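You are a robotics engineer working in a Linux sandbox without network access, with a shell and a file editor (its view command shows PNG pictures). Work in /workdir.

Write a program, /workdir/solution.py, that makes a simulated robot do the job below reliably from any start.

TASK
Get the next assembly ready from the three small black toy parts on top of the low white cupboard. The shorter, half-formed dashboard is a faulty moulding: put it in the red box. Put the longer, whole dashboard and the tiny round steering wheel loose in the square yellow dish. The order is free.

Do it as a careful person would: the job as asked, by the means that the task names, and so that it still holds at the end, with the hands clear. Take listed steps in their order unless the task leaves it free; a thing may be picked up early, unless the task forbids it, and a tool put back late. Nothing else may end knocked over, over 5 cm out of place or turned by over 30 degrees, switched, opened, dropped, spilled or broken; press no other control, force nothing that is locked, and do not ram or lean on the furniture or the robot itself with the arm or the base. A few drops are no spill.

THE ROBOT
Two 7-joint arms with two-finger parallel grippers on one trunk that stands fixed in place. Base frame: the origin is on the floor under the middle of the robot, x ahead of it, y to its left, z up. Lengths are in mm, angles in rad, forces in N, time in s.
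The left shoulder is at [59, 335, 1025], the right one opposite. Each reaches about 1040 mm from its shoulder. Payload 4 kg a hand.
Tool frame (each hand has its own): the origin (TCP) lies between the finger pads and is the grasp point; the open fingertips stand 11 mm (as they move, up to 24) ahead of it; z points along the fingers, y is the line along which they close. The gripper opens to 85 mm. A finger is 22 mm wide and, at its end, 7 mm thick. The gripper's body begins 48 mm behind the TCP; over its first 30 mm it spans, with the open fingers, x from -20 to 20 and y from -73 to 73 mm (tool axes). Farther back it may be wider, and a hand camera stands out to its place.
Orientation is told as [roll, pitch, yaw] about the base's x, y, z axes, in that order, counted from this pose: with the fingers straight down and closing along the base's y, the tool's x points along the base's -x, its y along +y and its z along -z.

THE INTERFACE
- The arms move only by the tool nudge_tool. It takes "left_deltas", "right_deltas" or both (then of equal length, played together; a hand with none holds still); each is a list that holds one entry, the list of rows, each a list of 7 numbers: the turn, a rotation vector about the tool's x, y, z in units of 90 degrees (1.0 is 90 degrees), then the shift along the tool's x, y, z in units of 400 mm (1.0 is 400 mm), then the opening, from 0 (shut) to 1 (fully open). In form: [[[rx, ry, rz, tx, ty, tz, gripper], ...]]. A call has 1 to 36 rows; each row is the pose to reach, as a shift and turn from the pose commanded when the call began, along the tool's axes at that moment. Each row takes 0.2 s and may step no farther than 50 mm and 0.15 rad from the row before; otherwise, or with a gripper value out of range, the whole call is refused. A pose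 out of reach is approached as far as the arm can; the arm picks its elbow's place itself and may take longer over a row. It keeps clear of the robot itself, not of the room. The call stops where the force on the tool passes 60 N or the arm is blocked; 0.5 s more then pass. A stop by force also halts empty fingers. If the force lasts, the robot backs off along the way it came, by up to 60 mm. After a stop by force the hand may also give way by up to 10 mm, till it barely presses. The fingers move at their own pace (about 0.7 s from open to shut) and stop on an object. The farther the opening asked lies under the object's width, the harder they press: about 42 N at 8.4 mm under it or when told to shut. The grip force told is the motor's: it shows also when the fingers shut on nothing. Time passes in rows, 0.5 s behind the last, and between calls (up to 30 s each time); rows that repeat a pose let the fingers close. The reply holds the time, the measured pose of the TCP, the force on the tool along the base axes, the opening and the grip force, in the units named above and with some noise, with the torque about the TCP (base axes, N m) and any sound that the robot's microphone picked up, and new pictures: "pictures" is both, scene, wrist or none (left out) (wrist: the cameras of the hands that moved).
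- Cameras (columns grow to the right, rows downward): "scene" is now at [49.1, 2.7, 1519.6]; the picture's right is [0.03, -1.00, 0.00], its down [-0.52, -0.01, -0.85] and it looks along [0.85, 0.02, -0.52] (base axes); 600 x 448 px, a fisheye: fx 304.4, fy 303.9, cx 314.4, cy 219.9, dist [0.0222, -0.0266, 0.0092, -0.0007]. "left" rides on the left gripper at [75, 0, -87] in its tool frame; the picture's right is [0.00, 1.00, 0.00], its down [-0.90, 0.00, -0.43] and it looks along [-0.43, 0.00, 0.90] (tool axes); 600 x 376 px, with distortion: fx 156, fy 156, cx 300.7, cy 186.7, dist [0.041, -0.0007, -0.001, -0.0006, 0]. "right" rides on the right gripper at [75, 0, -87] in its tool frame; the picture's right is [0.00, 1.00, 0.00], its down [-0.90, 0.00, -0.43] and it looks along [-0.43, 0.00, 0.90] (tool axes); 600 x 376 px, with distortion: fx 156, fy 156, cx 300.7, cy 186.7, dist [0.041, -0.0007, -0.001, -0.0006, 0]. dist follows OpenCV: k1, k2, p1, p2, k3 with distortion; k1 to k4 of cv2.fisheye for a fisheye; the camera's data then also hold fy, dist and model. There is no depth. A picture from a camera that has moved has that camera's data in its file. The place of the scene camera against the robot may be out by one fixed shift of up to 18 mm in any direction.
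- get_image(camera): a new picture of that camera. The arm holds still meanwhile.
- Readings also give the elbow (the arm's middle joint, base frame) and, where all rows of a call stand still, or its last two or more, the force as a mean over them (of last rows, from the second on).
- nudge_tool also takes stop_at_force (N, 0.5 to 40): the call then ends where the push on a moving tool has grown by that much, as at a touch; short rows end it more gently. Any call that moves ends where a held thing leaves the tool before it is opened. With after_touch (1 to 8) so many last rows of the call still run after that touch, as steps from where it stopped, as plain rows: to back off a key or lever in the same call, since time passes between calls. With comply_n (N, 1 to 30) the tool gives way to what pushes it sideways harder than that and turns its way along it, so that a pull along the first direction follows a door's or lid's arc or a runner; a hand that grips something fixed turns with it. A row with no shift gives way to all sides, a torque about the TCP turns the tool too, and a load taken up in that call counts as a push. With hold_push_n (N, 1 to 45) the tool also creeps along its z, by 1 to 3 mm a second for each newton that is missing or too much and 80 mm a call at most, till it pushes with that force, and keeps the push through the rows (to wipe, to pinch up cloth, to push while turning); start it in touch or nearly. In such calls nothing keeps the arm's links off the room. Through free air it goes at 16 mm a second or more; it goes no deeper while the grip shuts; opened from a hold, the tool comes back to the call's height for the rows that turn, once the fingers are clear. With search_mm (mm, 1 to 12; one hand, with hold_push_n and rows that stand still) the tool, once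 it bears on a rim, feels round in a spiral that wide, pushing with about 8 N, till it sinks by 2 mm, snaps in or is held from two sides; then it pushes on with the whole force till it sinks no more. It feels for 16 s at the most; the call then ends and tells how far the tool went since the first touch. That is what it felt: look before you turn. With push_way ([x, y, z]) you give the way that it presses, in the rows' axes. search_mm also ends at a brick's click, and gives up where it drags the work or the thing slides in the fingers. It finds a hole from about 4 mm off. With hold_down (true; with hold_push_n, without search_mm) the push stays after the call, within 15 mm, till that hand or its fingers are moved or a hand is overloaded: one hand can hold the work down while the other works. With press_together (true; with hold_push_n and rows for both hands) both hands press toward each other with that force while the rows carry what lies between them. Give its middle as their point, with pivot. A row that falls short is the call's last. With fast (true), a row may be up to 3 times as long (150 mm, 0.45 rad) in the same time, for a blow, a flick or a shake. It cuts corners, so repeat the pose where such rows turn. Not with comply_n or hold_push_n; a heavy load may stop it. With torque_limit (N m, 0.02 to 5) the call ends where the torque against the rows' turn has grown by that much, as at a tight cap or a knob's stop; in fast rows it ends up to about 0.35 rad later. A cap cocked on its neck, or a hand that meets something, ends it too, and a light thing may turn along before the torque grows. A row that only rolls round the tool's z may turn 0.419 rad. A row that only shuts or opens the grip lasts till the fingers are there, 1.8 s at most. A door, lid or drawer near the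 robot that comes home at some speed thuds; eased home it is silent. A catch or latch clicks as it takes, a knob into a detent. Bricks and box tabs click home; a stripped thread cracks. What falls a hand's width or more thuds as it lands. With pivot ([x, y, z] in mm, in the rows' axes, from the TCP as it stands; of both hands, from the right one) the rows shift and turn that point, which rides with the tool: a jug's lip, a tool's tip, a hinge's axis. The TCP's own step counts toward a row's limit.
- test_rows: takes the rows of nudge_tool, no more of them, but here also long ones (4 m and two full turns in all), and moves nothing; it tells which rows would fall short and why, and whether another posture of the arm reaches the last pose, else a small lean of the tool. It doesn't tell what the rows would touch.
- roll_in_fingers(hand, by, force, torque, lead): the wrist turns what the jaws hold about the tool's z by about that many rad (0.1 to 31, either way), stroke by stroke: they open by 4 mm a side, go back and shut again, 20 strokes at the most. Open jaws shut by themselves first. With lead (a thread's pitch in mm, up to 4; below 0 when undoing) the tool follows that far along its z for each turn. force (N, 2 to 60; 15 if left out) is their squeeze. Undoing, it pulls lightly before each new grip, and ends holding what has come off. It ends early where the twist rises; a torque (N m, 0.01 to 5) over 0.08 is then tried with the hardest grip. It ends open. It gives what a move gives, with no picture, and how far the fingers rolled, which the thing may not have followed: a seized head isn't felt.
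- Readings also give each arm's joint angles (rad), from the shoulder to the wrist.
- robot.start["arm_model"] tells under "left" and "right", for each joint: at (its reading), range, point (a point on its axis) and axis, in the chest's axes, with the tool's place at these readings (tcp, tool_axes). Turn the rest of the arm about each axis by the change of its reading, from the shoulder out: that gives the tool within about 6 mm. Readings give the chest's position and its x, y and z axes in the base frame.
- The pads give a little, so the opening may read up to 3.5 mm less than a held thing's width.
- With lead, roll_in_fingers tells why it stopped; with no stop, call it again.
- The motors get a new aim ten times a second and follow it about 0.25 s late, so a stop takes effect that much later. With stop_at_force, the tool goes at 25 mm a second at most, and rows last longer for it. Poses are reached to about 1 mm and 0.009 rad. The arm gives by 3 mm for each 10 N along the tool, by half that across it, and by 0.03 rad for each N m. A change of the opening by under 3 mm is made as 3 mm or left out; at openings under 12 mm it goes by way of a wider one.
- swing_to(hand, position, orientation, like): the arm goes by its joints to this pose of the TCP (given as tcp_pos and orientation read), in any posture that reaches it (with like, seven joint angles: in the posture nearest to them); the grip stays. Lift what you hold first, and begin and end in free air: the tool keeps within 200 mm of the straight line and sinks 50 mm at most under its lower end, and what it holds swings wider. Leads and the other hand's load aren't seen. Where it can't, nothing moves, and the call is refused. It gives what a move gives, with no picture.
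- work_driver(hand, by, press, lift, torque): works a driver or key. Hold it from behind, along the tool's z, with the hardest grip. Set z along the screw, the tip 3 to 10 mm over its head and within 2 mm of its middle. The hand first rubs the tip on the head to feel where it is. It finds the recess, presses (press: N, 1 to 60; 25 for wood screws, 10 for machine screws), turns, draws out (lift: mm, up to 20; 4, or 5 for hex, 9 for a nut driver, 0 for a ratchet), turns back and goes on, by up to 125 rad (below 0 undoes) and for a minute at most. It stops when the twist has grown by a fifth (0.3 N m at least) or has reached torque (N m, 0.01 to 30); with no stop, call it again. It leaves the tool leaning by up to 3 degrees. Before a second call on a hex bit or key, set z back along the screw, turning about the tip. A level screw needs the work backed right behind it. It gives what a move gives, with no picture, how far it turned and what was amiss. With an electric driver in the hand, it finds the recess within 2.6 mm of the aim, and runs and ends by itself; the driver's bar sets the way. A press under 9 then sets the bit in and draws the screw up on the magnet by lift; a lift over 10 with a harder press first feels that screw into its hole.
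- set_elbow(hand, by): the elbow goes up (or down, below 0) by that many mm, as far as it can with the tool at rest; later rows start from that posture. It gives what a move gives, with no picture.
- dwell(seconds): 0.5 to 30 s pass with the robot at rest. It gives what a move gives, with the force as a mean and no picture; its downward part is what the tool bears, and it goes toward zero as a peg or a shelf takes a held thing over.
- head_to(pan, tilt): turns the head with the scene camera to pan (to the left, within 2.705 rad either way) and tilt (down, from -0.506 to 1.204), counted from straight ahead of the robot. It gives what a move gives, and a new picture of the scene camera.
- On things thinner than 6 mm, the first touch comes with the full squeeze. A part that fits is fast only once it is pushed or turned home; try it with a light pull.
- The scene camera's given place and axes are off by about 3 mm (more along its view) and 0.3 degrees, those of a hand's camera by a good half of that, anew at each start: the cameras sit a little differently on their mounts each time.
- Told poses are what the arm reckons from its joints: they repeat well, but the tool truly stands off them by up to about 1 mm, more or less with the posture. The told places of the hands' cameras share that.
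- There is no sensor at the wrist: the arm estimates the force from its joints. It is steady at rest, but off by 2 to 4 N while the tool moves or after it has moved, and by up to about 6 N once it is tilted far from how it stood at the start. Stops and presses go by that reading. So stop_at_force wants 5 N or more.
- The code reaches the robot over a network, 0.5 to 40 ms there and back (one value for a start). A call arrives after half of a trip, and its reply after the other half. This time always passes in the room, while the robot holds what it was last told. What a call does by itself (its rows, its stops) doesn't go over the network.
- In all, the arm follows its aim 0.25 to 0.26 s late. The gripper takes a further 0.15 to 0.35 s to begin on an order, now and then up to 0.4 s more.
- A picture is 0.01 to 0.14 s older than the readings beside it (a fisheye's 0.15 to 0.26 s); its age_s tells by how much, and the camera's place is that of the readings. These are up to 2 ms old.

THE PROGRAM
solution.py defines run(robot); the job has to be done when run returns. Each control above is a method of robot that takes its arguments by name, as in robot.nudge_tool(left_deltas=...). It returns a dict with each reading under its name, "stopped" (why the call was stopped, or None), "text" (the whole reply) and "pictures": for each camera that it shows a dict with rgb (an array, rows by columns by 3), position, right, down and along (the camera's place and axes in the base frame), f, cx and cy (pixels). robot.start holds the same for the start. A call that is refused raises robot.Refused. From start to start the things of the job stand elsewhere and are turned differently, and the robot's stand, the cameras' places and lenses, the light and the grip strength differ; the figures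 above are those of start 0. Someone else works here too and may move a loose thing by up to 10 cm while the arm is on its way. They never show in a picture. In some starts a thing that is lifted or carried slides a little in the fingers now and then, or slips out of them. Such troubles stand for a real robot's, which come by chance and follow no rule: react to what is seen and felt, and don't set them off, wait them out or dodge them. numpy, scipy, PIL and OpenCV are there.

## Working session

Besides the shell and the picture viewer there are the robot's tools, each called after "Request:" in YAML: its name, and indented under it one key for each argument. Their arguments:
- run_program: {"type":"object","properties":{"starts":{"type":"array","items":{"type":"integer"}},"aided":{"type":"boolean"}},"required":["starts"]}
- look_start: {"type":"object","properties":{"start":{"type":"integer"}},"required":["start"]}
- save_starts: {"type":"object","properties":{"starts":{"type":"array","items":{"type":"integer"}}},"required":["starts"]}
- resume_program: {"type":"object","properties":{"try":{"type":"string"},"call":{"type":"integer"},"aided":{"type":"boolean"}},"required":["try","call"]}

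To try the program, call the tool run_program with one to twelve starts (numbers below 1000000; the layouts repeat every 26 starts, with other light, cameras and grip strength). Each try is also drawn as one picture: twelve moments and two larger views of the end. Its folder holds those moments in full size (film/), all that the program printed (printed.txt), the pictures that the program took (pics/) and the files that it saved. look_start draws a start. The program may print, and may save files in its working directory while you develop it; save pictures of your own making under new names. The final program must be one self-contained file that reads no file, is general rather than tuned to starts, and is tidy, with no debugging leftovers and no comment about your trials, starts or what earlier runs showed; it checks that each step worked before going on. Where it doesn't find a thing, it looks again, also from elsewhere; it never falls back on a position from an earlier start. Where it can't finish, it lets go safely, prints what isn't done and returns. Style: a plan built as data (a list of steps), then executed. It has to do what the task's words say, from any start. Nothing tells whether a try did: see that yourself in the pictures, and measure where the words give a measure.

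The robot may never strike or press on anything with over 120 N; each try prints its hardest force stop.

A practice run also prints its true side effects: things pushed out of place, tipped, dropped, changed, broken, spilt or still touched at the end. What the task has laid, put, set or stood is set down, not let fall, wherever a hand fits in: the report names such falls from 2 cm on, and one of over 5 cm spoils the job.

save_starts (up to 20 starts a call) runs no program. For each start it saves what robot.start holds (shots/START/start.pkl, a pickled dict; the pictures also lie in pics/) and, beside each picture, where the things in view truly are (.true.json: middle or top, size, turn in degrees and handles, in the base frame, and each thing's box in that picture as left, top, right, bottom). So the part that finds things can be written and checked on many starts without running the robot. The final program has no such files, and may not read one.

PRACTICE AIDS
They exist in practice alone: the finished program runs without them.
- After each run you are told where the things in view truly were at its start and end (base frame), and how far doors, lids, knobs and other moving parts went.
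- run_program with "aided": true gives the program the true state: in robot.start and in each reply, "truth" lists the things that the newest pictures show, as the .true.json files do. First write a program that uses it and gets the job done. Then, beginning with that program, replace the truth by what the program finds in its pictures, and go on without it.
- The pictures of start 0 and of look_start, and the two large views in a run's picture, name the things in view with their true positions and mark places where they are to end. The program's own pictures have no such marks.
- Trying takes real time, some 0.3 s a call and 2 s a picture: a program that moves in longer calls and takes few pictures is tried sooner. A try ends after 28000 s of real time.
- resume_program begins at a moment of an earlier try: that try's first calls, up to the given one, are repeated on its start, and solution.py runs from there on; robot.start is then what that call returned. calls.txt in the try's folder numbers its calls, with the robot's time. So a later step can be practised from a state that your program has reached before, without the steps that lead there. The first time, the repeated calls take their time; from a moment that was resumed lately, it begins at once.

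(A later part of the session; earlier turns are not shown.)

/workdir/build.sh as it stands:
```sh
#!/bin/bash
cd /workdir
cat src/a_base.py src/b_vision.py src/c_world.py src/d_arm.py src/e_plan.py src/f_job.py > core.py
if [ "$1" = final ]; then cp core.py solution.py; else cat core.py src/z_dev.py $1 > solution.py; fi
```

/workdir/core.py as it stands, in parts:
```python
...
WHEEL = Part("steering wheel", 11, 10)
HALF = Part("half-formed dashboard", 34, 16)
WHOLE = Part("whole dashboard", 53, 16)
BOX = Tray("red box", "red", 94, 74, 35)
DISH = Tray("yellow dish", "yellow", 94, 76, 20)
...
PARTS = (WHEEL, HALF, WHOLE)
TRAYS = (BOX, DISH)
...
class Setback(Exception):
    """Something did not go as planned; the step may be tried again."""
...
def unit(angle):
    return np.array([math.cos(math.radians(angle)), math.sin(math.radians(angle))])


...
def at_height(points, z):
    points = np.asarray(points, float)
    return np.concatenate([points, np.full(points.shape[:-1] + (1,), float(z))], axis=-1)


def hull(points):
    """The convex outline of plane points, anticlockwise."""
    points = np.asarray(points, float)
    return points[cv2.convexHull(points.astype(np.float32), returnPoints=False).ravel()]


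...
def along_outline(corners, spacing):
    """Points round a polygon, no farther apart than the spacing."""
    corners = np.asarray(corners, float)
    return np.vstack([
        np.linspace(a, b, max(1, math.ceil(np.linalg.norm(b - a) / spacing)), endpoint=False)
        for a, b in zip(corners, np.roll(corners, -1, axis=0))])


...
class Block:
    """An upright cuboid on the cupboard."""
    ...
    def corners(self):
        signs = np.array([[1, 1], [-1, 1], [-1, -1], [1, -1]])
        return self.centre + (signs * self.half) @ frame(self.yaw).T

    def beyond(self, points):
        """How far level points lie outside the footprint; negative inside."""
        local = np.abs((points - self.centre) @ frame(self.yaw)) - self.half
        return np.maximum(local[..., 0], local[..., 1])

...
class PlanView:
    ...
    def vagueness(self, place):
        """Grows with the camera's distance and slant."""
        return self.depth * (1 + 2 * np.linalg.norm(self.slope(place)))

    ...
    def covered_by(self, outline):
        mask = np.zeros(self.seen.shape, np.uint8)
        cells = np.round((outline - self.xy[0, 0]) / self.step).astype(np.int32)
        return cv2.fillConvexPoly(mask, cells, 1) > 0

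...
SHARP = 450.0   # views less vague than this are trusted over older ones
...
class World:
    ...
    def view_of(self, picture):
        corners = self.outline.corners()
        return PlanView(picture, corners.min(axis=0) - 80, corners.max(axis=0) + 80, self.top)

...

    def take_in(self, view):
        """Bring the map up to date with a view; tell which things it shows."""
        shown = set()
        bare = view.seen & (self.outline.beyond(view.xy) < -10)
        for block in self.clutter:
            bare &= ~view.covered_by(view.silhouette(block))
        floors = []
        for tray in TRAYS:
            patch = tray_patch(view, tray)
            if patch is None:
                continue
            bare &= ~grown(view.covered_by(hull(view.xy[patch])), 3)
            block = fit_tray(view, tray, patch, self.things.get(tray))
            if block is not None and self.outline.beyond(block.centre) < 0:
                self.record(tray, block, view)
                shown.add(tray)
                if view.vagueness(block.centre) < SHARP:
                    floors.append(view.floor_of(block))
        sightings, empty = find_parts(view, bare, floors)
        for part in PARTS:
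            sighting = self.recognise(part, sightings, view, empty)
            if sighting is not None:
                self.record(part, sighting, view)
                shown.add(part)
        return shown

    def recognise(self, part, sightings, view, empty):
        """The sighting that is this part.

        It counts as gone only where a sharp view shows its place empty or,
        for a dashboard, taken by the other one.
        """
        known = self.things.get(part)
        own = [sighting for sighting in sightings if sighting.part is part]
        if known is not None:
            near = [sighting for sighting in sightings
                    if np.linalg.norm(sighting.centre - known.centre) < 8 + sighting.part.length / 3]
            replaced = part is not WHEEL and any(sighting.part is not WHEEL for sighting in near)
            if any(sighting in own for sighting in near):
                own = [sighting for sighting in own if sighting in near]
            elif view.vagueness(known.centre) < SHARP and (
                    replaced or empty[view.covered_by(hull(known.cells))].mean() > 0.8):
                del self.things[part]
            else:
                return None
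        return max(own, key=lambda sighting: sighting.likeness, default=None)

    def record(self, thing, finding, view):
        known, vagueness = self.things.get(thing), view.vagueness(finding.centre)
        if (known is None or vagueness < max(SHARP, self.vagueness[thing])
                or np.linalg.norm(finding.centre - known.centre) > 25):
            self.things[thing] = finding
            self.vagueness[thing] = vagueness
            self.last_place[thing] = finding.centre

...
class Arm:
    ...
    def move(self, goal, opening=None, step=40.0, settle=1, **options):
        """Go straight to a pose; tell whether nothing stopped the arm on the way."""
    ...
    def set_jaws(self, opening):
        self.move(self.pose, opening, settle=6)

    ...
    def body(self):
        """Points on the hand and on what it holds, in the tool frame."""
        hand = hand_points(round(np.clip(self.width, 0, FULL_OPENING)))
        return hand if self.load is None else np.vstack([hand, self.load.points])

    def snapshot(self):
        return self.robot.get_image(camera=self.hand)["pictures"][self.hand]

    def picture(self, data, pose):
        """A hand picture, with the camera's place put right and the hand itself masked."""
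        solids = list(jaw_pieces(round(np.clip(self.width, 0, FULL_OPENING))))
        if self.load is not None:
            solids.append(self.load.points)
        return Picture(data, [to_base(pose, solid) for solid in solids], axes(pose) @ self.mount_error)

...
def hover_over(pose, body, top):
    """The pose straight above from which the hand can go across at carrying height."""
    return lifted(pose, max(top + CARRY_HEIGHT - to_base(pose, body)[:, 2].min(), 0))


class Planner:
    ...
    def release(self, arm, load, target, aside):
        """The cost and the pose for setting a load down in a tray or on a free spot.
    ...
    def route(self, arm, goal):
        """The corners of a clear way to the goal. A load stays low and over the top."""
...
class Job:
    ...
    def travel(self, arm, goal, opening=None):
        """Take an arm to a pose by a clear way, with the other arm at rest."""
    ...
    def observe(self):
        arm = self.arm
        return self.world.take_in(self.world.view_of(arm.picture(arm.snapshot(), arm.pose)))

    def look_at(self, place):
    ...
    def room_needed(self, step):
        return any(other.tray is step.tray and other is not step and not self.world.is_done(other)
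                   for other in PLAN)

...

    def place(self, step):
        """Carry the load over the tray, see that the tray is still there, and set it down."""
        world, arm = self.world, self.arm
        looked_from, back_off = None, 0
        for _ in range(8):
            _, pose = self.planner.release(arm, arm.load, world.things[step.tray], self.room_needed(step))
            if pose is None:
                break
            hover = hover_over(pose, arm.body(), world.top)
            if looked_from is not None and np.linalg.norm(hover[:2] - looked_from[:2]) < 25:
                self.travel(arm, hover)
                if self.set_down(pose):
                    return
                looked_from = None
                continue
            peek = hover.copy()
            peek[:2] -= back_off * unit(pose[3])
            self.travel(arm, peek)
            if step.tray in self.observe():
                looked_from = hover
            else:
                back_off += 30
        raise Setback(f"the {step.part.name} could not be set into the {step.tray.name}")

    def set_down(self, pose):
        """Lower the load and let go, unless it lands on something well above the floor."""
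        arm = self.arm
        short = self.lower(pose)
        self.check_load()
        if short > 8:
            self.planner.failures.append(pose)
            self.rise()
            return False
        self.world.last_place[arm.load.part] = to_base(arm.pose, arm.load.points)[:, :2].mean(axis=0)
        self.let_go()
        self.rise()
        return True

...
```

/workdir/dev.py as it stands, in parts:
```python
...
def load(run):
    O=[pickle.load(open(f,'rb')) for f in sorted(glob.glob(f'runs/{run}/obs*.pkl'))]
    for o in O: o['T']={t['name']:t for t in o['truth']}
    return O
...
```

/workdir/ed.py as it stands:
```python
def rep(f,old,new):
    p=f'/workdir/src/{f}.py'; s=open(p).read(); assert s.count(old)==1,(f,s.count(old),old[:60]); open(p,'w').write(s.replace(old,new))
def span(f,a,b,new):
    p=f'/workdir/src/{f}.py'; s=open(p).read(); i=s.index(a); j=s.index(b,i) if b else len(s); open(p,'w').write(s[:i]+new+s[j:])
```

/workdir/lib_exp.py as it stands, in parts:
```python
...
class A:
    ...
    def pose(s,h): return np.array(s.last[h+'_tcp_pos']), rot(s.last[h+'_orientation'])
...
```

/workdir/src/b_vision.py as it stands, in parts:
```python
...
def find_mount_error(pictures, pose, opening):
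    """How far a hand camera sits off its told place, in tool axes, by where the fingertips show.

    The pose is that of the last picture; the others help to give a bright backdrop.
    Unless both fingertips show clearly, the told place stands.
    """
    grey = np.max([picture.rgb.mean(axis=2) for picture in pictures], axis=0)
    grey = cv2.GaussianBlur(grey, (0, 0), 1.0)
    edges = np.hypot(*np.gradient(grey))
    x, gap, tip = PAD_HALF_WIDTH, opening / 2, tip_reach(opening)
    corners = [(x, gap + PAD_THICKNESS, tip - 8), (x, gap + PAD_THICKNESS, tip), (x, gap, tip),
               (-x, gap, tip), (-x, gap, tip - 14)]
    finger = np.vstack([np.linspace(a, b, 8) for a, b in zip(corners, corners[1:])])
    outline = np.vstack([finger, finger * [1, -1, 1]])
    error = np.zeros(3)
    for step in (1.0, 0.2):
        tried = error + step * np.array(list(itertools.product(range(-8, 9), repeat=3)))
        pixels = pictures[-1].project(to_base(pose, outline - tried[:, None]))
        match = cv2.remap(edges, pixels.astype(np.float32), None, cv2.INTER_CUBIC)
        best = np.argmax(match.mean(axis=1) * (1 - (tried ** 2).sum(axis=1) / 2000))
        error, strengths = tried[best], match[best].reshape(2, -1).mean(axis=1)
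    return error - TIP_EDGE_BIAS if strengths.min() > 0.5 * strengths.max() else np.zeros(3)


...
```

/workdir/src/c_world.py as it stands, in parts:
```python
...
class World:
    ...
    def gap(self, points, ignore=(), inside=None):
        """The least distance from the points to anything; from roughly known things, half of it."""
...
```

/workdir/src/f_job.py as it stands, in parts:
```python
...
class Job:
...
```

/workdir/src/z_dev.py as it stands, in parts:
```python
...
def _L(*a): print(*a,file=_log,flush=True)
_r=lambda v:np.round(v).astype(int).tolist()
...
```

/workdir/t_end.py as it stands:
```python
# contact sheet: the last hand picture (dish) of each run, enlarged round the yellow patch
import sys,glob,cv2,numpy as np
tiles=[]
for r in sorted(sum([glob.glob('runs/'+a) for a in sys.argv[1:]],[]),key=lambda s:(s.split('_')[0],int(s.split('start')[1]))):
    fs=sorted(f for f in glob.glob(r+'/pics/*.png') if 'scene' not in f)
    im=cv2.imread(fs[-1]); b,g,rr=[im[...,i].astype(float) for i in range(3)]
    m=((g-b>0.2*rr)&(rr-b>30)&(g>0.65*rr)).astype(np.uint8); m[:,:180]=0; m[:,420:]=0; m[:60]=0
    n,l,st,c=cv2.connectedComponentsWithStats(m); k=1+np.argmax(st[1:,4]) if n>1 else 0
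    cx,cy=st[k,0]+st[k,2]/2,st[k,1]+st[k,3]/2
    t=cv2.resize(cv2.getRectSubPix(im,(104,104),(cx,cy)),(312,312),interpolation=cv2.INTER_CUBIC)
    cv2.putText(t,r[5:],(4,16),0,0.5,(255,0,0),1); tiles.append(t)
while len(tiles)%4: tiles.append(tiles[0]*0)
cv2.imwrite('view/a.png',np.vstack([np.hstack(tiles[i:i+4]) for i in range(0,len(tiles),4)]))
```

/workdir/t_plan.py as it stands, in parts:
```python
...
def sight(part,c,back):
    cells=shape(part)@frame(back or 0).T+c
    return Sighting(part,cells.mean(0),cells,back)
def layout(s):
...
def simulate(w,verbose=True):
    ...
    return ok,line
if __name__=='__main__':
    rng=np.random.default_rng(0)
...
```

```bash
cd /workdir && python3 - <<'EOF'
from ed import *
rep('b_vision','strengths.min() > 0.5 *','strengths.min() > 0.55 *')
EOF
cat > src/z_slip.py <<'EOF'

# fault injection: let each part fall once, somewhere on its way
_travel=Job.travel; _dropped=set()
def _tr(s,arm,goal,opening=None):
    if arm.load is not None and arm.load.part not in _dropped and np.linalg.norm(goal[:2]-arm.pose[:2])>30:
        _dropped.add(arm.load.part)
        rng=np.random.default_rng(int(abs(arm.pose[0])*1000)); f=rng.uniform(0,1)
        c=s.planner.route(arm,goal)[0]
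        arm.move(arm.pose+f*(c-arm.pose),step=25.); w=arm.width
        arm.set_jaws(w+rng.uniform(3,6)); arm.set_jaws(0.0); _L('DROP',arm.load.part.name,round(f,2),_r(arm.pose))
    _travel(s,arm,goal,opening)
Job.travel=_tr
EOF
./build.sh src/z_slip.py
```

```text
(no output)
```

Request:
run_program:
  starts: [128,131,133,136,138,141,145,149]
  aided: true

```text
start 128: the program ran to its end; ended at 220 s after 123 calls; force stops 0; side effects: none; picture: runs/016_start128/film.png
truly, at the start (base frame, mm): half-moulded toy dashboard middle [782.0, 27.0, 807.0], turned 0.0 degrees; red reject box middle [938.0, -62.0, 817.0], turned -129.0 degrees; bare toy dashboard middle [687.0, -63.0, 806.0], turned -89.0 degrees; yellow weighing dish middle [745.0, 140.0, 810.0], turned 82.0 degrees
truly, at the end (base frame, mm): half-moulded toy dashboard middle [952.0, -47.0, 816.0], turned 21.0 degrees; red reject box middle [938.0, -62.0, 817.0], turned -129.0 degrees; bare toy dashboard middle [742.0, 125.0, 808.0], turned -145.0 degrees; yellow weighing dish middle [745.0, 140.0, 810.0], turned 82.0 degrees; lot card middle [610.0, 560.0, 761.0], turned -94.0 degrees
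truly, parts that move: right supply cupboard door turns from 0 (shut) to 108 (open) degrees: 0 at the start, 0 to 0 on the way, 0 at the end; left supply cupboard door turns from 0 (shut) to 108 (open) degrees: 0 at the start, 0 to 0 on the way, 0 at the end
Setback: the steering wheel slipped out of the fingers.
Setback: the whole dashboard slipped out of the fingers.
Setback: the half-formed dashboard slipped out of the fingers.
Done: every part was seen lying in its place.
clock 220.3 pics 30 elbow [-431, 1108]

start 131: the program ran to its end; ended at 245 s after 134 calls; force stops 0; side effects: none; picture: runs/016_start131/film.png
truly, at the start (base frame, mm): half-moulded toy dashboard middle [782.0, 27.0, 807.0], turned 0.0 degrees; red reject box middle [873.0, -97.0, 817.0], turned -46.0 degrees; bare toy dashboard middle [687.0, -63.0, 806.0], turned -89.0 degrees; yellow weighing dish middle [768.0, 214.0, 810.0], turned -146.0 degrees
truly, at the end (base frame, mm): half-moulded toy dashboard middle [875.0, -105.0, 809.0], turned 33.0 degrees; red reject box middle [873.0, -97.0, 817.0], turned -46.0 degrees; bare toy dashboard middle [758.0, 192.0, 808.0], turned -26.0 degrees; yellow weighing dish middle [768.0, 214.0, 810.0], turned -146.0 degrees; toy steering wheel middle [780.0, 224.0, 805.0], turned -69.0 degrees; lot card middle [610.0, 560.0, 761.0], turned -94.0 degrees
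truly, parts that move: left supply cupboard door turns from 0 (shut) to 108 (open) degrees: 0 at the start, 0 to 0 on the way, 0 at the end; right supply cupboard door turns from 0 (shut) to 108 (open) degrees: 0 at the start, 0 to 0 on the way, 0 at the end
Setback: the steering wheel slipped out of the fingers.
Setback: the fingers met something over the steering wheel.
Setback: the whole dashboard slipped out of the fingers.
Setback: the half-formed dashboard slipped out of the fingers.
Done: every part was seen lying in its place.
clock 244.6 pics 33 elbow [-343, 1185]

start 133: the program ran to its end; ended at 217 s after 129 calls; force stops 0; side effects: none; picture: runs/016_start133/film.png
truly, at the start (base frame, mm): half-moulded toy dashboard middle [732.0, 27.0, 807.0], turned 0.0 degrees; red reject box middle [855.0, -12.0, 817.0], turned 16.0 degrees; bare toy dashboard middle [637.0, -63.0, 806.0], turned -89.0 degrees; yellow weighing dish middle [613.0, 206.0, 810.0], turned -7.0 degrees; parts bin middle [740.0, -300.0, 862.0], turned -93.0 degrees
truly, at the end (base frame, mm): red reject box middle [855.0, -12.0, 817.0], turned 16.0 degrees; bare toy dashboard middle [610.0, 189.0, 808.0], turned -27.0 degrees; yellow weighing dish middle [613.0, 206.0, 810.0], turned -7.0 degrees; toy steering wheel middle [632.0, 208.0, 807.0], turned -45.0 degrees; lot card middle [560.0, 560.0, 761.0], turned -94.0 degrees
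truly, parts that move: left supply cupboard door turns from 0 (shut) to 108 (open) degrees: 0 at the start, 0 to 0 on the way, 0 at the end; right supply cupboard door turns from 0 (shut) to 108 (open) degrees: 0 at the start, 0 to 0 on the way, 0 at the end
Setback: the steering wheel slipped out of the fingers.
Setback: the whole dashboard slipped out of the fingers.
Setback: the half-formed dashboard slipped out of the fingers.
Done: every part was seen lying in its place.
clock 216.5 pics 33 elbow [-363, 1206]

start 136: the program ran to its end; ended at 228 s after 124 calls; force stops 0; side effects: none; picture: runs/016_start136/film.png
truly, at the start (base frame, mm): half-moulded toy dashboard middle [782.0, -72.0, 807.0], turned 0.0 degrees; red reject box middle [926.0, -53.0, 817.0], turned 8.0 degrees; bare toy dashboard middle [687.0, -163.0, 806.0], turned -89.0 degrees; yellow weighing dish middle [740.0, 194.0, 810.0], turned 18.0 degrees; lot card middle [610.0, 460.0, 761.0], turned -94.0 degrees
truly, at the end (base frame, mm): half-moulded toy dashboard middle [940.0, -37.0, 816.0], turned 5.0 degrees; red reject box middle [926.0, -53.0, 817.0], turned 8.0 degrees; bare toy dashboard middle [753.0, 195.0, 808.0], turned -4.0 degrees; yellow weighing dish middle [740.0, 194.0, 810.0], turned 18.0 degrees; toy steering wheel middle [726.0, 185.0, 805.0], turned -137.0 degrees; lot card middle [610.0, 460.0, 761.0], turned -94.0 degrees
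truly, parts that move: left supply cupboard door turns from 0 (shut) to 108 (open) degrees: 0 at the start, 0 to 0 on the way, 0 at the end; right supply cupboard door turns from 0 (shut) to 108 (open) degrees: 0 at the start, 0 to 0 on the way, 0 at the end; fume fan vanes turns from 0 (shut) to 180 (open) degrees: 0 at the start, 0 to 0 on the way, 0 at the end; fume fan speed dial turns from 0 (shut) to 120 (open) degrees: 0 at the start, 0 to 0 on the way, 0 at the end
Setback: the steering wheel slipped out of the fingers.
Setback: the whole dashboard slipped out of the fingers.
Setback: the half-formed dashboard slipped out of the fingers.
Done: every part was seen lying in its place.
clock 227.7 pics 30 elbow [-365, 1174]

start 138: the program ran to its end; ended at 354 s after 227 calls; force stops 0; side effects: steering wheel on the floor; picture: runs/016_start138/film.png
truly, at the start (base frame, mm): half-moulded toy dashboard middle [732.0, 28.0, 807.0], turned 0.0 degrees; red reject box middle [733.0, -96.0, 817.0], turned -150.0 degrees; bare toy dashboard middle [637.0, -63.0, 806.0], turned -89.0 degrees; yellow weighing dish middle [611.0, 112.0, 810.0], turned -121.0 degrees; parts bin middle [740.0, -300.0, 862.0], turned -93.0 degrees
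truly, at the end (base frame, mm): red reject box middle [817.0, -116.0, 817.0], turned -150.0 degrees; bare toy dashboard middle [606.0, 107.0, 808.0], turned -165.0 degrees; yellow weighing dish middle [611.0, 112.0, 810.0], turned -121.0 degrees; lot card middle [560.0, 560.0, 761.0], turned -94.0 degrees
truly, parts that move: right supply cupboard door turns from 0 (shut) to 108 (open) degrees: 0 at the start, 0 to 0 on the way, 0 at the end; left supply cupboard door turns from 0 (shut) to 108 (open) degrees: 0 at the start, 0 to 0 on the way, 0 at the end
Setback: the steering wheel slipped out of the fingers.
Setback: the steering wheel is nowhere to be seen.
Setback: the whole dashboard slipped out of the fingers.
Setback: the half-formed dashboard slipped out of the fingers.
Setback: the steering wheel is nowhere to be seen.
Setback: the steering wheel is nowhere to be seen.
Not done: the steering wheel was not seen in the yellow dish.
clock 353.7 pics 73 elbow [-392, 1197]

start 141: the program ran to its end; ended at 249 s after 141 calls; force stops 0; side effects: none; picture: runs/016_start141/film.png
truly, at the start (base frame, mm): half-moulded toy dashboard middle [782.0, -23.0, 807.0], turned 0.0 degrees; red reject box middle [892.0, -163.0, 817.0], turned 70.0 degrees; bare toy dashboard middle [687.0, -113.0, 806.0], turned -89.0 degrees; yellow weighing dish middle [667.0, 241.0, 810.0], turned -43.0 degrees; lot card middle [610.0, 510.0, 761.0], turned -94.0 degrees
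truly, at the end (base frame, mm): half-moulded toy dashboard middle [896.0, -176.0, 809.0], turned -25.0 degrees; red reject box middle [892.0, -163.0, 817.0], turned 70.0 degrees; bare toy dashboard middle [681.0, 235.0, 816.0], turned 20.0 degrees; yellow weighing dish middle [667.0, 241.0, 810.0], turned -43.0 degrees; lot card middle [610.0, 510.0, 761.0], turned -94.0 degrees
truly, parts that move: left supply cupboard door turns from 0 (shut) to 108 (open) degrees: 0 at the start, 0 to 0 on the way, 0 at the end; right supply cupboard door turns from 0 (shut) to 108 (open) degrees: 0 at the start, 0 to 0 on the way, 0 at the end
Setback: the steering wheel slipped out of the fingers.
Setback: the whole dashboard slipped out of the fingers.
Setback: the half-formed dashboard slipped out of the fingers.
Done: every part was seen lying in its place.
clock 248.7 pics 35 elbow [-413, 1102]

start 145: the program ran to its end; ended at 232 s after 133 calls; force stops 0; side effects: none; picture: runs/016_start145/film.png
truly, at the start (base frame, mm): half-moulded toy dashboard middle [782.0, -73.0, 807.0], turned 0.0 degrees; red reject box middle [867.0, -202.0, 817.0], turned 123.0 degrees; bare toy dashboard middle [687.0, -163.0, 806.0], turned -89.0 degrees; yellow weighing dish middle [748.0, 47.0, 810.0], turned -76.0 degrees; parts bin middle [790.0, -400.0, 862.0], turned -93.0 degrees
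truly, at the end (base frame, mm): half-moulded toy dashboard middle [884.0, -200.0, 805.0], turned -82.0 degrees; red reject box middle [867.0, -202.0, 817.0], turned 123.0 degrees; bare toy dashboard middle [753.0, 52.0, 808.0], turned 34.0 degrees; yellow weighing dish middle [748.0, 47.0, 810.0], turned -76.0 degrees; toy steering wheel middle [748.0, 26.0, 805.0], turned 166.0 degrees; lot card middle [610.0, 460.0, 761.0], turned -94.0 degrees
truly, parts that move: left supply cupboard door turns from 0 (shut) to 108 (open) degrees: 0 at the start, 0 to 0 on the way, 0 at the end; right supply cupboard door turns from 0 (shut) to 108 (open) degrees: 0 at the start, 0 to 0 on the way, 0 at the end
Setback: the steering wheel slipped out of the fingers.
Setback: the whole dashboard slipped out of the fingers.
Setback: the half-formed dashboard slipped out of the fingers.
Done: every part was seen lying in its place.
clock 231.8 pics 31 elbow [-529, 1178]

start 149: the program ran to its end; ended at 169 s after 94 calls; force stops 0; side effects: none; picture: runs/016_start149/film.png
truly, at the start (base frame, mm): half-moulded toy dashboard middle [832.0, -73.0, 807.0], turned 0.0 degrees; red reject box middle [959.0, -165.0, 817.0], turned -167.0 degrees; bare toy dashboard middle [737.0, -163.0, 806.0], turned -89.0 degrees; yellow weighing dish middle [763.0, 41.0, 810.0], turned 22.0 degrees; lot card middle [660.0, 460.0, 761.0], turned -94.0 degrees
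truly, at the end (base frame, mm): half-moulded toy dashboard middle [966.0, -174.0, 805.0], turned -113.0 degrees; red reject box middle [959.0, -165.0, 817.0], turned -167.0 degrees; bare toy dashboard middle [762.0, 31.0, 805.0], turned -105.0 degrees; yellow weighing dish middle [763.0, 41.0, 810.0], turned 22.0 degrees; toy steering wheel middle [775.0, 46.0, 807.0], turned -57.0 degrees; lot card middle [660.0, 460.0, 761.0], turned -94.0 degrees
truly, parts that move: left supply cupboard door turns from 0 (shut) to 108 (open) degrees: 0 at the start, 0 to 0 on the way, 0 at the end; right supply cupboard door turns from 0 (shut) to 108 (open) degrees: 0 at the start, 0 to 0 on the way, 0 at the end
Setback: the steering wheel slipped out of the fingers.
Setback: the whole dashboard slipped out of the fingers.
Setback: the half-formed dashboard slipped out of the fingers.
Done: every part was seen lying in its place.
clock 168.8 pics 21 elbow [-414, 1129]
```

```bash
cd /workdir && python3 t_end.py '016*'; grep -A4 -m1 DROP runs/016_start138/log.txt | cut -c1-170; echo; grep -B4 -A3 -E 'el \[[0-9-]+, -5' runs/016_start145/log.txt | cut -c1-170; echo;  grep -B9 -A6 stopped runs/016_start131/log.txt | tail -16 | cut -c1-170; grep -h -A3 DROP runs/016*/log.txt | grep -E 'DROP|see' | cut -c1-150
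```

```text
DROP steering wheel 0.61 [599, 58, 873, 48, 5, 6]
  mv r [598, 98, 872, 59, 4, 7] err [0.4, 0.3, -0.7] 0.5 w 0.0 F [2, -4, 0] q6 1.203 el [380, -173, 1249] 
  mv r [599, 98, 872, 59, 4, 7] err [0.0, 0.0, 0.0] 0.0 w 10.0 F [2, -4, 0] q6 1.203 el [380, -172, 1249] 
  mv r [599, 98, 872, 59, 4, 7] err [0.0, 0.0, 0.0] 0.0 w 10.0 F [2, -4, 0] q6 1.203 el [380, -172, 1249] 
  mv r [564, 72, 902, 39, 12, 9] err [0.0, -0.7, 0.3] 0.3 w 20.0 F [0, -2, 1] q6 0.887 el [323, -206, 1329] 

  mv r [758, 48, 874, 13, 23, 5] err [0.0, 0.0, 0.0] 0.0 w 10.1 F [2, 1, 0] q6 1.025 el [339, -70, 1203] 
  mv r [758, 48, 874, 13, 23, 5] err [-0.1, 0.0, -0.1] 0.0 w 10.1 F [2, 1, 0] q6 1.025 el [339, -70, 1203] 
  mv r [725, 28, 902, 28, 13, 7] err [-0.5, -0.3, -0.1] 0.4 w 19.9 F [1, 0, 0] q6 1.251 el [354, -104, 1224] 
see 15 | half [784, -65] 86.0 e[2.3, 5.6] | yell [749, 47] 104 e[0.9, -0.3] | red  [868, -200] -57 e[1.3, 1.9] | stee [747, 28] 285 e[-0.7, 2.1]
  mv r [711, 47, 898, 3, 20, 1] err [0.1, 0.1, 0.2] 0.3 w 19.9 F [0, 2, 0] q6 1.127 el [306, -53, 1224] 
see 16 | whol [736, -49] 12.0 e[4.6, 4.8] | stee [747, 29] 285 e[-1.1, 2.6] | half [784, -65] 90.0 e[1.6, 6.2] | red  [868, -200] -57 e[1.3, 1.9] | yell [748, 47] 104 e[0
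  mv r [693, -67, 902, 23, 14, 6] err [-0.4, 0.4, -0.1] 0.3 w 19.9 F [1, 0, 0] q6 1.059 el [317, -125, 1287] 
see 17 | whol [735, -51] 16.0 e[4.4, 2.9] | stee [747, 28] 285 e[-0.5, 2.1] | half [784, -68] 92.0 e[1.7, 3.3] | red  [868, -200] -57 e[1.3, 1.9] | yell [748, 47] 104 e[0

  mv l [702, 213, 901, -10, 15, -3] err [0.0, 0.6, 0.4] 0.2 w 20.2 F [1, -1, -5] q6 0.892 el [353, 326, 1327] 
see 8 | stee [721, 134] 330 e[-3.3, 2.3] | half [782, 33] 90.0 e[-0.2, 6.2] | yell [767, 214] 34 e[-0.8, -0.4]
  mv l [676, 147, 901, -17, 14, -4] err [-0.4, 0.0, -0.5] 0.4 w 20.2 F [2, -1, -4] q6 0.867 el [345, 299, 1333] 
see 9 | whol [691, -62] 0.0 e[4.4, 1.3] | stee [721, 134] 330 e[-3.2, 1.7] | half [781, 34] 88.0 e[-0.6, 6.8] | yell [768, 213] 34 e[-0.1, -0.5]
grip steering wheel 1.9 ('left', 24, 11, [718, 135, 827, -30, 7, -4]) 0.5s
  mv l [695, 148, 870, -30, 7, -4] err [0.1, 0.2, -0.1] 0.2 w 24.1 F [0, 0, -4] q6 1.079 el [392, 301, 1282] 
see 10 | whol [691, -62] 0.0 e[4.4, 1.3] | stee [721, 134] 330 e[-2.8, 1.8] | half [782, 34] 90.0 e[-0.1, 7.1] | yell [768, 214] 34 e[-0.1, -0.1]
grip steering wheel 1.9 ('left', 24, 11, [718, 135, 827, -30, 7, -4]) 0.5s
  mv l [718, 135, 870, -30, 7, -4] err [0.1, -0.5, 0.1] 0.4 w 24.1 F [0, 3, -4] q6 1.168 el [407, 285, 1258] 
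  mv l [718, 135, 827, -30, 7, -4] err [-0.1, -0.6, 23.5] 0.5 w 24.1 F [3, 0, -4] q6 1.122 el [411, 285, 1252] stopped in row 6 (left hand): the force on the tool changed
  mv l [718, 135, 870, -30, 7, -4] err [-0.2, 0.3, 0.8] 0.5 w 24.1 F [-1, 0, -5] q6 1.164 el [407, 287, 1259] 
  mv l [677, 147, 901, -17, 14, -4] err [-0.3, 0.2, -0.2] 0.4 w 20.2 F [1, 2, -4] q6 0.873 el [345, 297, 1333] 
see 11 | whol [691, -62] 0.0 e[4.4, 1.3] | stee [721, 134] 330 e[-3.2, 1.7] | half [782, 34] 90.0 e[-0.2, 6.6] | yell [768, 214] 34 e[0.2, -0.3]
grip steering wheel 3.1 ('left', 24, 11, [718, 135, 828, -30, 21, -12]) 0.4s
  mv l [685, 155, 871, -30, 21, -12] err [0.5, -0.4, -0.4] 0.2 w 24.1 F [2, 2, -4] q6 0.541 el [348, 342, 1331] 
see 12 | whol [691, -62] 0.0 e[4.4, 1.3] | stee [721, 134] 330 e[-3.1, 1.6] | half [781, 34] 90.0 e[-0.7, 7.4] | yell [768, 213] 34 e[0.2, -0.9]
DROP steering wheel 0.78 [761, 114, 874, 32, 27, 17]
DROP whole dashboard 0.04 [692, -58, 874, 88, 1, 23]
DROP half-formed dashboard 0.54 [866, -18, 877, 12, 41, 14]
DROP steering wheel 0.29 [722, 132, 872, -1, 7, 0]
DROP whole dashboard 0.04 [697, -50, 871, -9, 31, -5]
DROP half-formed dashboard 0.82 [857, -73, 877, 25, 28, 14]
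DROP steering wheel 0.45 [681, 53, 874, 42, 11, 9]
DROP whole dashboard 0.05 [641, -49, 870, 3, 8, 0]
DROP half-formed dashboard 0.92 [848, -9, 878, -6, 39, -4]
DROP steering wheel 0.36 [717, 76, 873, 26, 25, 11]
DROP whole dashboard 0.04 [690, -138, 872, -78, 5, -30]
DROP half-formed dashboard 0.89 [912, -52, 878, 14, 45, 12]
DROP steering wheel 0.61 [599, 58, 873, 48, 5, 6]
DROP whole dashboard 0.1 [636, -48, 872, 81, 1, 8]
DROP half-formed dashboard 0.87 [809, -95, 877, 26, 22, 10]
DROP steering wheel 0.71 [673, 146, 872, 38, 16, 14]
DROP whole dashboard 0.27 [686, -14, 871, 11, 17, 6]
DROP half-formed dashboard 0.39 [826, -77, 876, 1, 27, 1]
DROP steering wheel 0.41 [774, -132, 875, -12, 22, -5]
DROP whole dashboard 0.61 [733, -32, 872, 8, 17, 4]
DROP half-formed dashboard 0.14 [794, -89, 876, 3, 24, 1]
DROP steering wheel 0.99 [774, 41, 873, 22, 37, 15]
DROP whole dashboard 0.34 [741, -100, 874, 85, 3, 26]
DROP half-formed dashboard 0.76 [918, -143, 878, 10, 38, 7]
```

View /workdir/view/a.png

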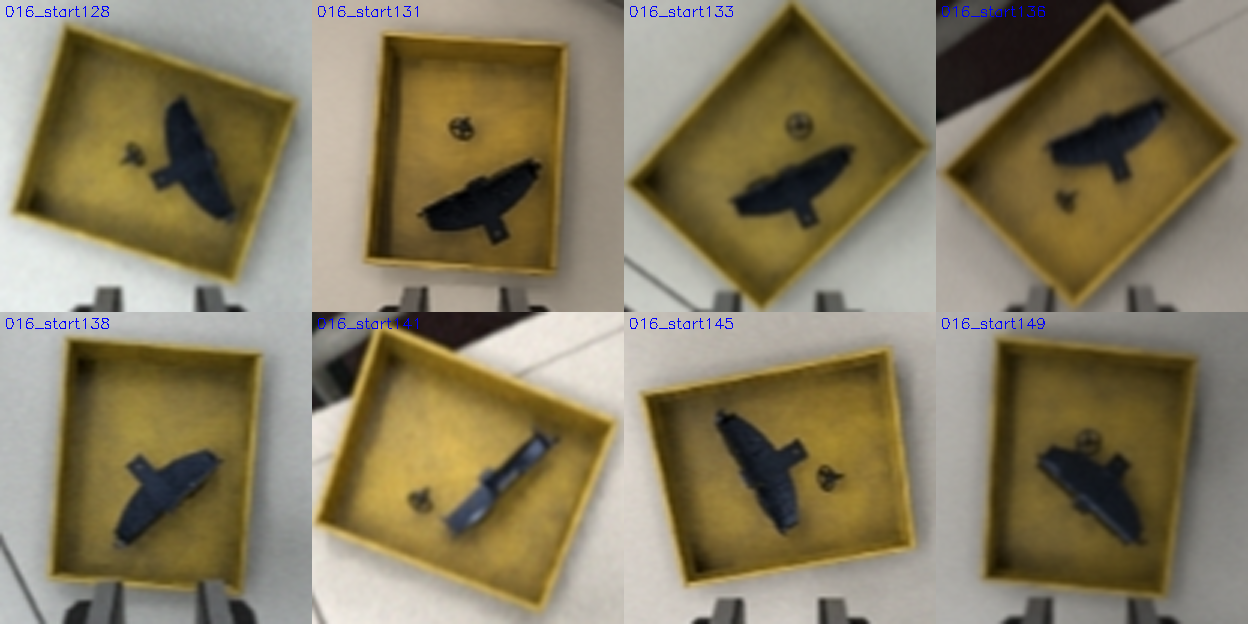

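```bash
cd /workdir && grep -E '^  mv r' runs/016_start145/log.txt | grep -B6 -A3 -E ', -(4[6-9]|5[0-9])[0-9], 1[0-9]{3}\] ' | sed -E 's/err.*q6/q6/' | cut -c1-100; for s in 66 1003; do echo $s;  grep -E '^  mv r' runs/015_start$s/log.txt | grep -B3 -A1 -E ', -(4[4-9]|5[0-9])[0-9], 1[0-9]{3}\] ' | sed -E 's/err.*q6/q6/' | cut -c1-100; done
```

```text
66
1003
```

```bash
cd /workdir && for r in 016_start145 015_start66 015_start1003 015_start30311; do echo $r; python3 - $r <<'EOF'
import re,sys
L=[l for l in open(f'/workdir/runs/{sys.argv[1]}/log.txt') if l.startswith('  mv r')]
y=[int(re.search(r'el \[(-?\d+), (-?\d+)',l).group(2)) for l in L]; k=y.index(min(y))
print(''.join(re.sub(r'err.*q6','q6',l)[:100] for l in L[max(k-4,0):k+3]))
EOF
done; grep -n -m3 -E 'head_to|set_elbow' runs/016_start145/calls.txt; python3 -c "
import pickle
for s in range(26): print(pickle.load(open(f'/workdir/shots/{s}/start.pkl','rb'))['right_elbow'][1],end=' ')"
```

```text
016_start145
  mv r [330, -360, 1050, 90, 0, 0] q6 1.34 el [35, -444, 1429] 
  mv r [330, -360, 1050, 0, 0, 0] q6 1.306 el [27, -380, 1441] 
  mv r [610, -215, 1021, 12, 10, 2] q6 1.251 el [249, -196, 1376] 

015_start66
  mv r [330, -360, 1050, 90, 0, 0] q6 1.318 el [30, -405, 1438] 
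  mv r [330, -360, 1050, 0, 0, 0] q6 1.297 el [26, -353, 1444] 
  mv r [560, -179, 1021, 17, 10, 3] q6 1.223 el [201, -167, 1387] 

015_start1003
  mv r [330, -360, 1050, 90, 0, 0] q6 1.309 el [29, -396, 1439] 
  mv r [330, -360, 1050, 0, 0, 0] q6 1.293 el [25, -356, 1444] 
  mv r [626, -202, 1021, 13, 10, 2] q6 1.332 el [266, -169, 1355] 

015_start30311
  mv r [746, 53, 833, 11, 24, 5] q6 0.833 el [373, -131, 1223] 
  mv r [746, 53, 872, 11, 24, 5] q6 0.915 el [367, -136, 1237] 
  mv r [712, 31, 902, 29, 13, 7] q6 1.148 el [379, -175, 1251] 
  mv r [697, -170, 902, 14, 15, 4] q6 0.89 el [346, -276, 1329] 
  mv r [737, -204, 870, 90, 0, 24] q6 1.321 el [434, -398, 1205] 
  mv r [735, -168, 870, 90, 0, 24] q6 1.306 el [437, -379, 1205] 
  mv r [735, -168, 829, 90, 0, 24] q6 1.223 el [444, -382, 1189] 

5:5 14.5 s head_to
98:98 175.2 s set_elbow
-395.9 -303.1 -344.0 -329.9 -351.0 -486.9 -397.0 -324.9 -307.1 -361.9 -492.8 -452.0 -325.0 -312.9 -412.9 -496.0 -343.0 -467.0 -347.9 -450.1 -296.9 -366.1 -379.9 -354.9 -415.7 -437.9 
```

```bash
cd /workdir && cat > t_rand.py <<'EOF'
from t_plan import *
def make(seed):
    rng=np.random.default_rng(seed)
    s=int(rng.integers(26)); w=layout(s)
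    w.clutter=[Block(w.outline.centre+[44,-278],0.,np.array([160.,116]),130),Block(w.outline.centre+[122,277],10.,np.array([46.,91]),76)]
    while True:
        p=w.outline.centre+rng.uniform([-180,-160],[130,330])
        if w.gap(at_height([p],800))>20: break
    w.things[WHEEL]=sight(WHEEL,p,None if rng.random()<0.8 else float(rng.uniform(0,360)))
    th=[BOX,DISH,BOX,DISH,HALF,WHOLE][rng.integers(6)]; old=w.things.pop(th); turn=rng.uniform(0,360)*(rng.random()<0.3)
    for _ in range(10000):
        c=old.centre+unit(rng.uniform(0,360))*rng.uniform(40,100)
        new=replace(old,centre=c) if th in TRAYS else sight(th,c,old.back+turn)
        pts=along_outline(new.corners(),8) if th in TRAYS else new.cells
        if w.gap(at_height(pts,800))>5 and w.outline.beyond(pts).max()<-10 and all(new.beyond(w.things[q].centre)>10 for q in PARTS if th in TRAYS): break
    w.things[th]=new
    return w,f"{seed} L{s} wheel{p.round()} {w.things[WHEEL].back and round(w.things[WHEEL].back)} moved {th.name[:4]} {c.round()} t{turn:.0f} dish{w.things[DISH].centre.round()} box{w.things[BOX].centre.round()}"
if __name__=='__main__':
    bad=0; seeds=eval(sys.argv[1])
    for seed in seeds:
        w,desc=make(seed); ok,line=simulate(w)
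        if not ok or len(seeds)<20: bad+=not ok; print(desc,[x for x in line.split('|') if 'NO' in x or len(seeds)<20],flush=True)
    print('bad',bad,'of',len(seeds))
EOF
(python3 t_rand.py 'range(0,90)' > /tmp/r1.txt 2>&1 & python3 t_rand.py 'range(90,180)' > /tmp/r2.txt 2>&1; wait; cat /tmp/r1.txt /tmp/r2.txt)
```

```text
34 L1 wheel[879.  35.] 328 moved red  [913. -14.] t0 dish[768. 214.] box[913. -14.] [' stee NONE ']
35 L2 wheel[ 844. -223.] None moved red  [ 837. -143.] t0 dish[687. 152.] box[ 837. -143.] [' stee NONE ']
bad 2 of 90
118 L10 wheel[ 891. -134.] None moved whol [ 647. -198.] t191 dish[746.  78.] box[ 817. -172.] [' stee NONE ']
120 L8 wheel[568. -97.] None moved whol [581. -80.] t0 dish[611. 112.] box[733. -96.] [' stee NONE ']
127 L13 wheel[882. -65.] None moved red  [798. -33.] t0 dish[663. 249.] box[798. -33.] [' stee NONE ', ' half NONE']
143 L24 wheel[903.  28.] None moved red  [893. -47.] t0 dish[745. 140.] box[893. -47.] [' stee NONE ']
145 L13 wheel[882. -82.] None moved yell [734. 249.] t0 dish[734. 249.] box[803. -76.] [' stee NONE ']
159 L22 wheel[779. -93.] None moved half [878. -20.] t0 dish[642. 182.] box[ 843. -109.] [' half NONE']
170 L20 wheel[ 949. -129.] 10 moved half [869.   3.] t0 dish[818. 272.] box[850. -64.] [' half NONE']
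174 L9 wheel[ 778. -265.] None moved whol [ 788. -230.] t0 dish[808.  59.] box[947. -81.] [' stee NONE ']
bad 8 of 90
```

```bash
cd /workdir && cat > t_moves.py <<'EOF'
import pickle,glob,sys,numpy as np
for r in sorted(sum([glob.glob('runs/'+a) for a in sys.argv[1:]],[])):
    last={}; prev=None
    for i,f in enumerate(sorted(glob.glob(r+'/obs*.pkl'))):
        o=pickle.load(open(f,'rb'))
        for t in o['truth']:
            n=t['name']; c=np.array(t['centre'][:2])
            if n in last and np.linalg.norm(c-last[n][0])>15 and ('toy' not in n or (not held and 0)):
                print(r[5:],n,last[n][0],'->',c,'yaw',last[n][2],t['yaw'],'obs',last[n][1],'->',i,'hand',prev['pose'][:3].round(),o['pose'][:3].round(),'load',o['load'] is not None)
            last[n]=(c,i,t['yaw'])
        prev=o; held=o['load'] is not None
EOF
python3 t_moves.py '00[789]*' '01*'; for r in runs/012* runs/014* runs/015_start12[89]; do s=${r##*start}; echo -n "$((s%26)):$(grep -m1 -o 'stee \[[^]]*\] [A-Za-z0-9]*' $r/log.txt | cut -c6-), "; done
```

```text
0:[586, -115] None, 1:[716, 103] None, 2:[624, -51] None, 3:[752, -56] None, 4:[682, -227] None, 5:[557, -25] 210, 6:[722, 16] None, 7:[803, 82] None, 8:[598, 1] None, 9:[809, -110] None, 10:[728, -78] None, 11:[748, -78] None, 12:[792, 269] None, 13:[887, 44] None, 14:[753, -86] None, 15:[790, -251] None, 16:[604, 52] None, 17:[740, -139] None, 18:[758, -92] None, 19:[852, 50] None, 20:[777, 175] None, 21:[777, -60] None, 22:[720, -39] None, 23:[605, 77] None, 24:[856, -17] None, 25:[739, -36] None, Traceback (most recent call last):
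  File "/workdir/t_moves.py", line 11, in <module>
    prev=o; held=o['load'] is not None
                 ~^^^^^^^^
KeyError: 'load'
```

```bash
cd /workdir && python3 t_moves.py '009*' '01*'
```

```text
Traceback (most recent call last):
  File "/workdir/t_moves.py", line 11, in <module>
    prev=o; held=o['load'] is not None
                 ~^^^^^^^^
KeyError: 'load'
```

```bash
cd /workdir && python3 t_moves.py '01*'
```

```text
Traceback (most recent call last):
  File "/workdir/t_moves.py", line 10, in <module>
    last[n]=(c,i,t['yaw'])
                 ~^^^^^^^
KeyError: 'yaw'
```

```bash
cd /workdir && sed -i "s/t\['yaw'\]/t.get('yaw')/g" t_moves.py && python3 t_moves.py '01*'; python3 -c "
import pickle; print(pickle.load(open('/workdir/runs/016_start138/obs07.pkl','rb'))['truth'])" | cut -c1-1500
```

```text
010_start19 yellow weighing dish [763.  41.] -> [777.  92.] yaw 22.0 21.0 obs 5 -> 6 hand [ 656. -219. 1017.] [ 698. -173.  901.] load False
011_start12 yellow weighing dish [810. 177.] -> [730. 188.] yaw -27.0 -26.0 obs 6 -> 7 hand [750. 272. 902.] [758. 268. 872.] load False
011_start19 yellow weighing dish [763.  41.] -> [800. 131.] yaw 22.0 21.0 obs 6 -> 7 hand [797.  22. 892.] [805.  62. 871.] load False
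015_start128 red reject box [938. -62.] -> [870. -65.] yaw -129.0 -129.0 obs 23 -> 24 hand [728. -99. 898.] [874. -81. 886.] load False
016_start138 red reject box [733. -96.] -> [ 802. -112.] yaw -150.0 -150.0 obs 13 -> 14 hand [684. 107. 897.] [688. -14. 901.] load False
016_start138 red reject box [ 802. -112.] -> [ 817. -116.] yaw -150.0 -150.0 obs 14 -> 15 hand [688. -14. 901.] [556. 236. 901.] load False
[{'name': 'half-moulded toy dashboard', 'centre': [732.0, 28.0, 807.0], 'size': [35.0, 16.0, 28.0], 'yaw': 0.0, 'tilt': 83, 'foot_top_z': [796.0, 817.0]}, {'name': 'red reject box', 'centre': [733.0, -96.0, 817.0], 'size': [94.0, 74.0, 35.0], 'yaw': -150.0, 'tilt': 0, 'foot_top_z': [800.0, 835.0]}, {'name': 'bare toy dashboard', 'centre': [637.0, -63.0, 806.0], 'size': [55.0, 16.0, 28.0], 'yaw': -89.0, 'tilt': 86, 'foot_top_z': [795.0, 817.0]}, {'name': 'yellow weighing dish', 'centre': [611.0, 112.0, 810.0], 'size': [94.0, 76.0, 20.0], 'yaw': -121.0, 'tilt': 0, 'foot_top_z': [800.0, 820.0]}, {'name': 'toy steering wheel', 'centre': [598.0, 0.0, 805.0], 'size': [11.0, 11.0, 9.0], 'yaw': -130.0, 'tilt': 0, 'foot_top_z': [800.0, 809.0]}, {'name': 'parts bin', 'centre': [740.0, -300.0, 862.0], 'size': [150.0, 235.0, 125.0], 'yaw': -93.0, 'tilt': 0, 'foot_top_z': [800.0, 925.0], 'handles': [[626.0, -294.0, 865.0]]}, {'name': 'tape dispenser', 'centre': [840.0, 220.0, 836.0], 'size': [150.0, 58.0, 72.0], 'yaw': -80.0, 'tilt': 0, 'foot_top_z': [800.0, 872.0]}, {'name': 'lot card', 'centre': [560.0, 560.0, 761.0], 'size': [127.0, 76.0, 2.0], 'yaw': -94.0, 'tilt': 0, 'foot_top_z': [760.0, 762.0]}]
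```

```bash
cd /workdir && python3 - <<'EOF'
s=open('t_rand.py').read()
i=s.index('    while True:\n        p=w.outline'); j=s.index("    th=[BOX")
s=s[:i]+"    p=np.array(WP[s],float); w.things[WHEEL]=sight(WHEEL,p,None)\n"+s[j:]
s=s.replace("def make(","WP=[[586,-115],[716,103],[624,-51],[752,-56],[682,-227],[557,-21],[722,16],[803,82],[598,1],[809,-110],[728,-78],[748,-78],[792,269],[887,44],[753,-86],[790,-251],[604,52],[740,-139],[758,-92],[852,50],[777,175],[777,-60],[720,-39],[605,77],[849,-9],[739,-36]]\ndef make(")
s=s.replace("turn=rng.uniform(0,360)*(rng.random()<0.3)","turn=0").replace("[BOX,DISH,BOX,DISH,HALF,WHOLE][rng.integers(6)]","[BOX,DISH,BOX,DISH,HALF,WHOLE,WHEEL][rng.integers(7)]").replace("sight(th,c,old.back+turn)","sight(th,c,old.back)")
open('t_rand.py','w').write(s)
EOF
(python3 t_rand.py 'range(0,150)' > /tmp/r1.txt 2>&1 & python3 t_rand.py 'range(150,300)' > /tmp/r2.txt 2>&1; wait; cat /tmp/r1.txt /tmp/r2.txt)
```

```text
Still running in the background as job /tmp/bash_jobs.1000/f6ca608f037f (pid 4591).
```

```bash
cd /workdir && cat /tmp/r1.txt /tmp/r2.txt; (python3 t_see.py '012*' '016*' > /tmp/s1.txt 2>&1 & python3 t_see.py '014*' '015*' > /tmp/s2.txt 2>&1; wait; cat /tmp/s1.txt /tmp/s2.txt | grep -v 015_start128 | grep -E 'FALSE|MISS|\[' | cut -c1-260)
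```

```text
29 L24 wheel[849.  -9.] None moved red  [867. -65.] t0 dish[745. 140.] box[867. -65.] [' stee NONE ']
46 L13 wheel[887.  44.] None moved stee [937.  70.] t0 dish[663. 249.] box[803. -76.] [' stee NONE ']
bad 2 of 150
248 L13 wheel[887.  44.] None moved half [779. -12.] t0 dish[663. 249.] box[803. -76.] [' half NONE']
269 L24 wheel[849.  -9.] None moved red  [887. -44.] t0 dish[745. 140.] box[887. -44.] [' stee NONE ']
bad 2 of 150
012_start110 34  MISS[13 stee v316] MISS[19 stee v305]
012_start114 42  MISS[14 stee v363] MISS[15 stee v348]
016_start128 50  MISS[8 stee v220] MISS[11 stee v273] MISS[12 stee v280] MISS[13 stee v265] MISS[17 stee v268] MISS[22 half v309]
016_start131 65  MISS[30 half v245] MISS[31 half v235]
016_start133 58  MISS[9 stee v200] MISS[10 stee v189] MISS[11 stee v258] MISS[24 whol v213] MISS[25 whol v235] MISS[30 half v299]
016_start136 46  MISS[27 half v292] MISS[28 half v328]
016_start138 55  FALSE[21 whol [732.  36.]  v622] MISS[34 half v245] MISS[35 half v259]
016_start141 52  MISS[10 stee v205] MISS[11 stee v190] MISS[29 half v250]
016_start145 59  MISS[9 stee v204] MISS[10 stee v205] MISS[16 whol v399]
016_start149 40  MISS[15 stee v246] MISS[18 half v301] MISS[20 stee v218]
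steering wheel [0.89 0.91 0.94 0.97]
half-formed dashboard [0.86 0.91 0.94 0.98]
whole dashboard [0.82 0.9  0.93 0.97]
014_start116 31  FALSE[6 half [831.  40.]  v659] MISS[13 stee v245] MISS[19 stee v278]
steering wheel [0.82 0.88 0.94 0.97]
half-formed dashboard [0.82 0.88 0.93 0.98]
whole dashboard [0.9  0.93 0.95 0.97]
```

```bash
cd /workdir && cat > /tmp/e5.py <<'EOF'
import sys; sys.path.insert(0,'/workdir')
from ed import *
span('c_world','    def recognise(','    def record(','''    def recognise(self, part, sightings, view, empty):
        """The sighting that is this part.

        A known part counts as gone only if a clearly better likeness shows elsewhere, or if
        a sharp view shows its place empty or, for a dashboard, taken by the other one.
        """
        known = self.things.get(part)
        own = sorted((one for one in sightings if one.part is part), key=lambda one: -one.likeness)
        if known is not None:
            near = [one for one in sightings
                    if np.linalg.norm(one.centre - known.centre) < 8 + one.part.length / 3]
            outdone = own and own[0].likeness > known.likeness + 0.06
            replaced = part is not WHEEL and any(one.part is not WHEEL for one in near)
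            vacant = empty[view.covered_by(hull(known.cells))].mean() > 0.8
            if outdone or any(one in near for one in own):
                own = own if outdone else [one for one in own if one in near]
            elif (replaced or vacant) and view.vagueness(known.centre) < SHARP:
                del self.things[part]
            else:
                return None
        return own[0] if own else None

''')
rep('c_world','''    def take_in(self, view):
        """Bring the map up to date with a view; tell which things it shows."""
''','''    def take_in(self, view, held=None):
        """Bring the map up to date with a view; tell which things it shows."""
''')
rep('c_world','''            sighting = self.recognise(part, sightings, view, empty)
''','''            sighting = None if part is held else self.recognise(part, sightings, view, empty)
''')
rep('f_job','''        return self.world.take_in(self.world.view_of(arm.picture(arm.snapshot(), arm.pose)))
''','''        view = self.world.view_of(arm.picture(arm.snapshot(), arm.pose))
        return self.world.take_in(view, held=arm.load and arm.load.part)
''')
span('f_job','    def place(self, step):','    def set_down(','''    def place(self, step):
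        """Carry the load over the tray, see that the tray stays put, and set the load down."""
        world, arm = self.world, self.arm
        steady, back_off = False, 0
        for _ in range(8):
            tray = world.things[step.tray]
            _, pose = self.planner.release(arm, arm.load, tray, self.room_needed(step))
            if pose is None:
                break
            hover = hover_over(pose, arm.body(), world.top)
            if steady:
                self.travel(arm, hover)
                if self.set_down(pose):
                    return
                steady = False
                continue
            hover[:2] -= back_off * unit(pose[3])
            self.travel(arm, hover)
            if step.tray in self.observe():
                steady = np.linalg.norm(world.things[step.tray].centre - tray.centre) < 7
            else:
                back_off += 30
        raise Setback(f"the {step.part.name} could not be set into the {step.tray.name}")

''')
EOF
python3 /tmp/e5.py && ./build.sh && awk 'length>100 {print FILENAME":"FNR": "length}' src/[a-f]*.py | wc -l; python3 -m pyflakes core.py; python3 -m pycodestyle --version; python3 -m black --version
```

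```text
23
python3.13: No module named pyflakes
python3.13: No module named pycodestyle
python3.13: No module named black
```

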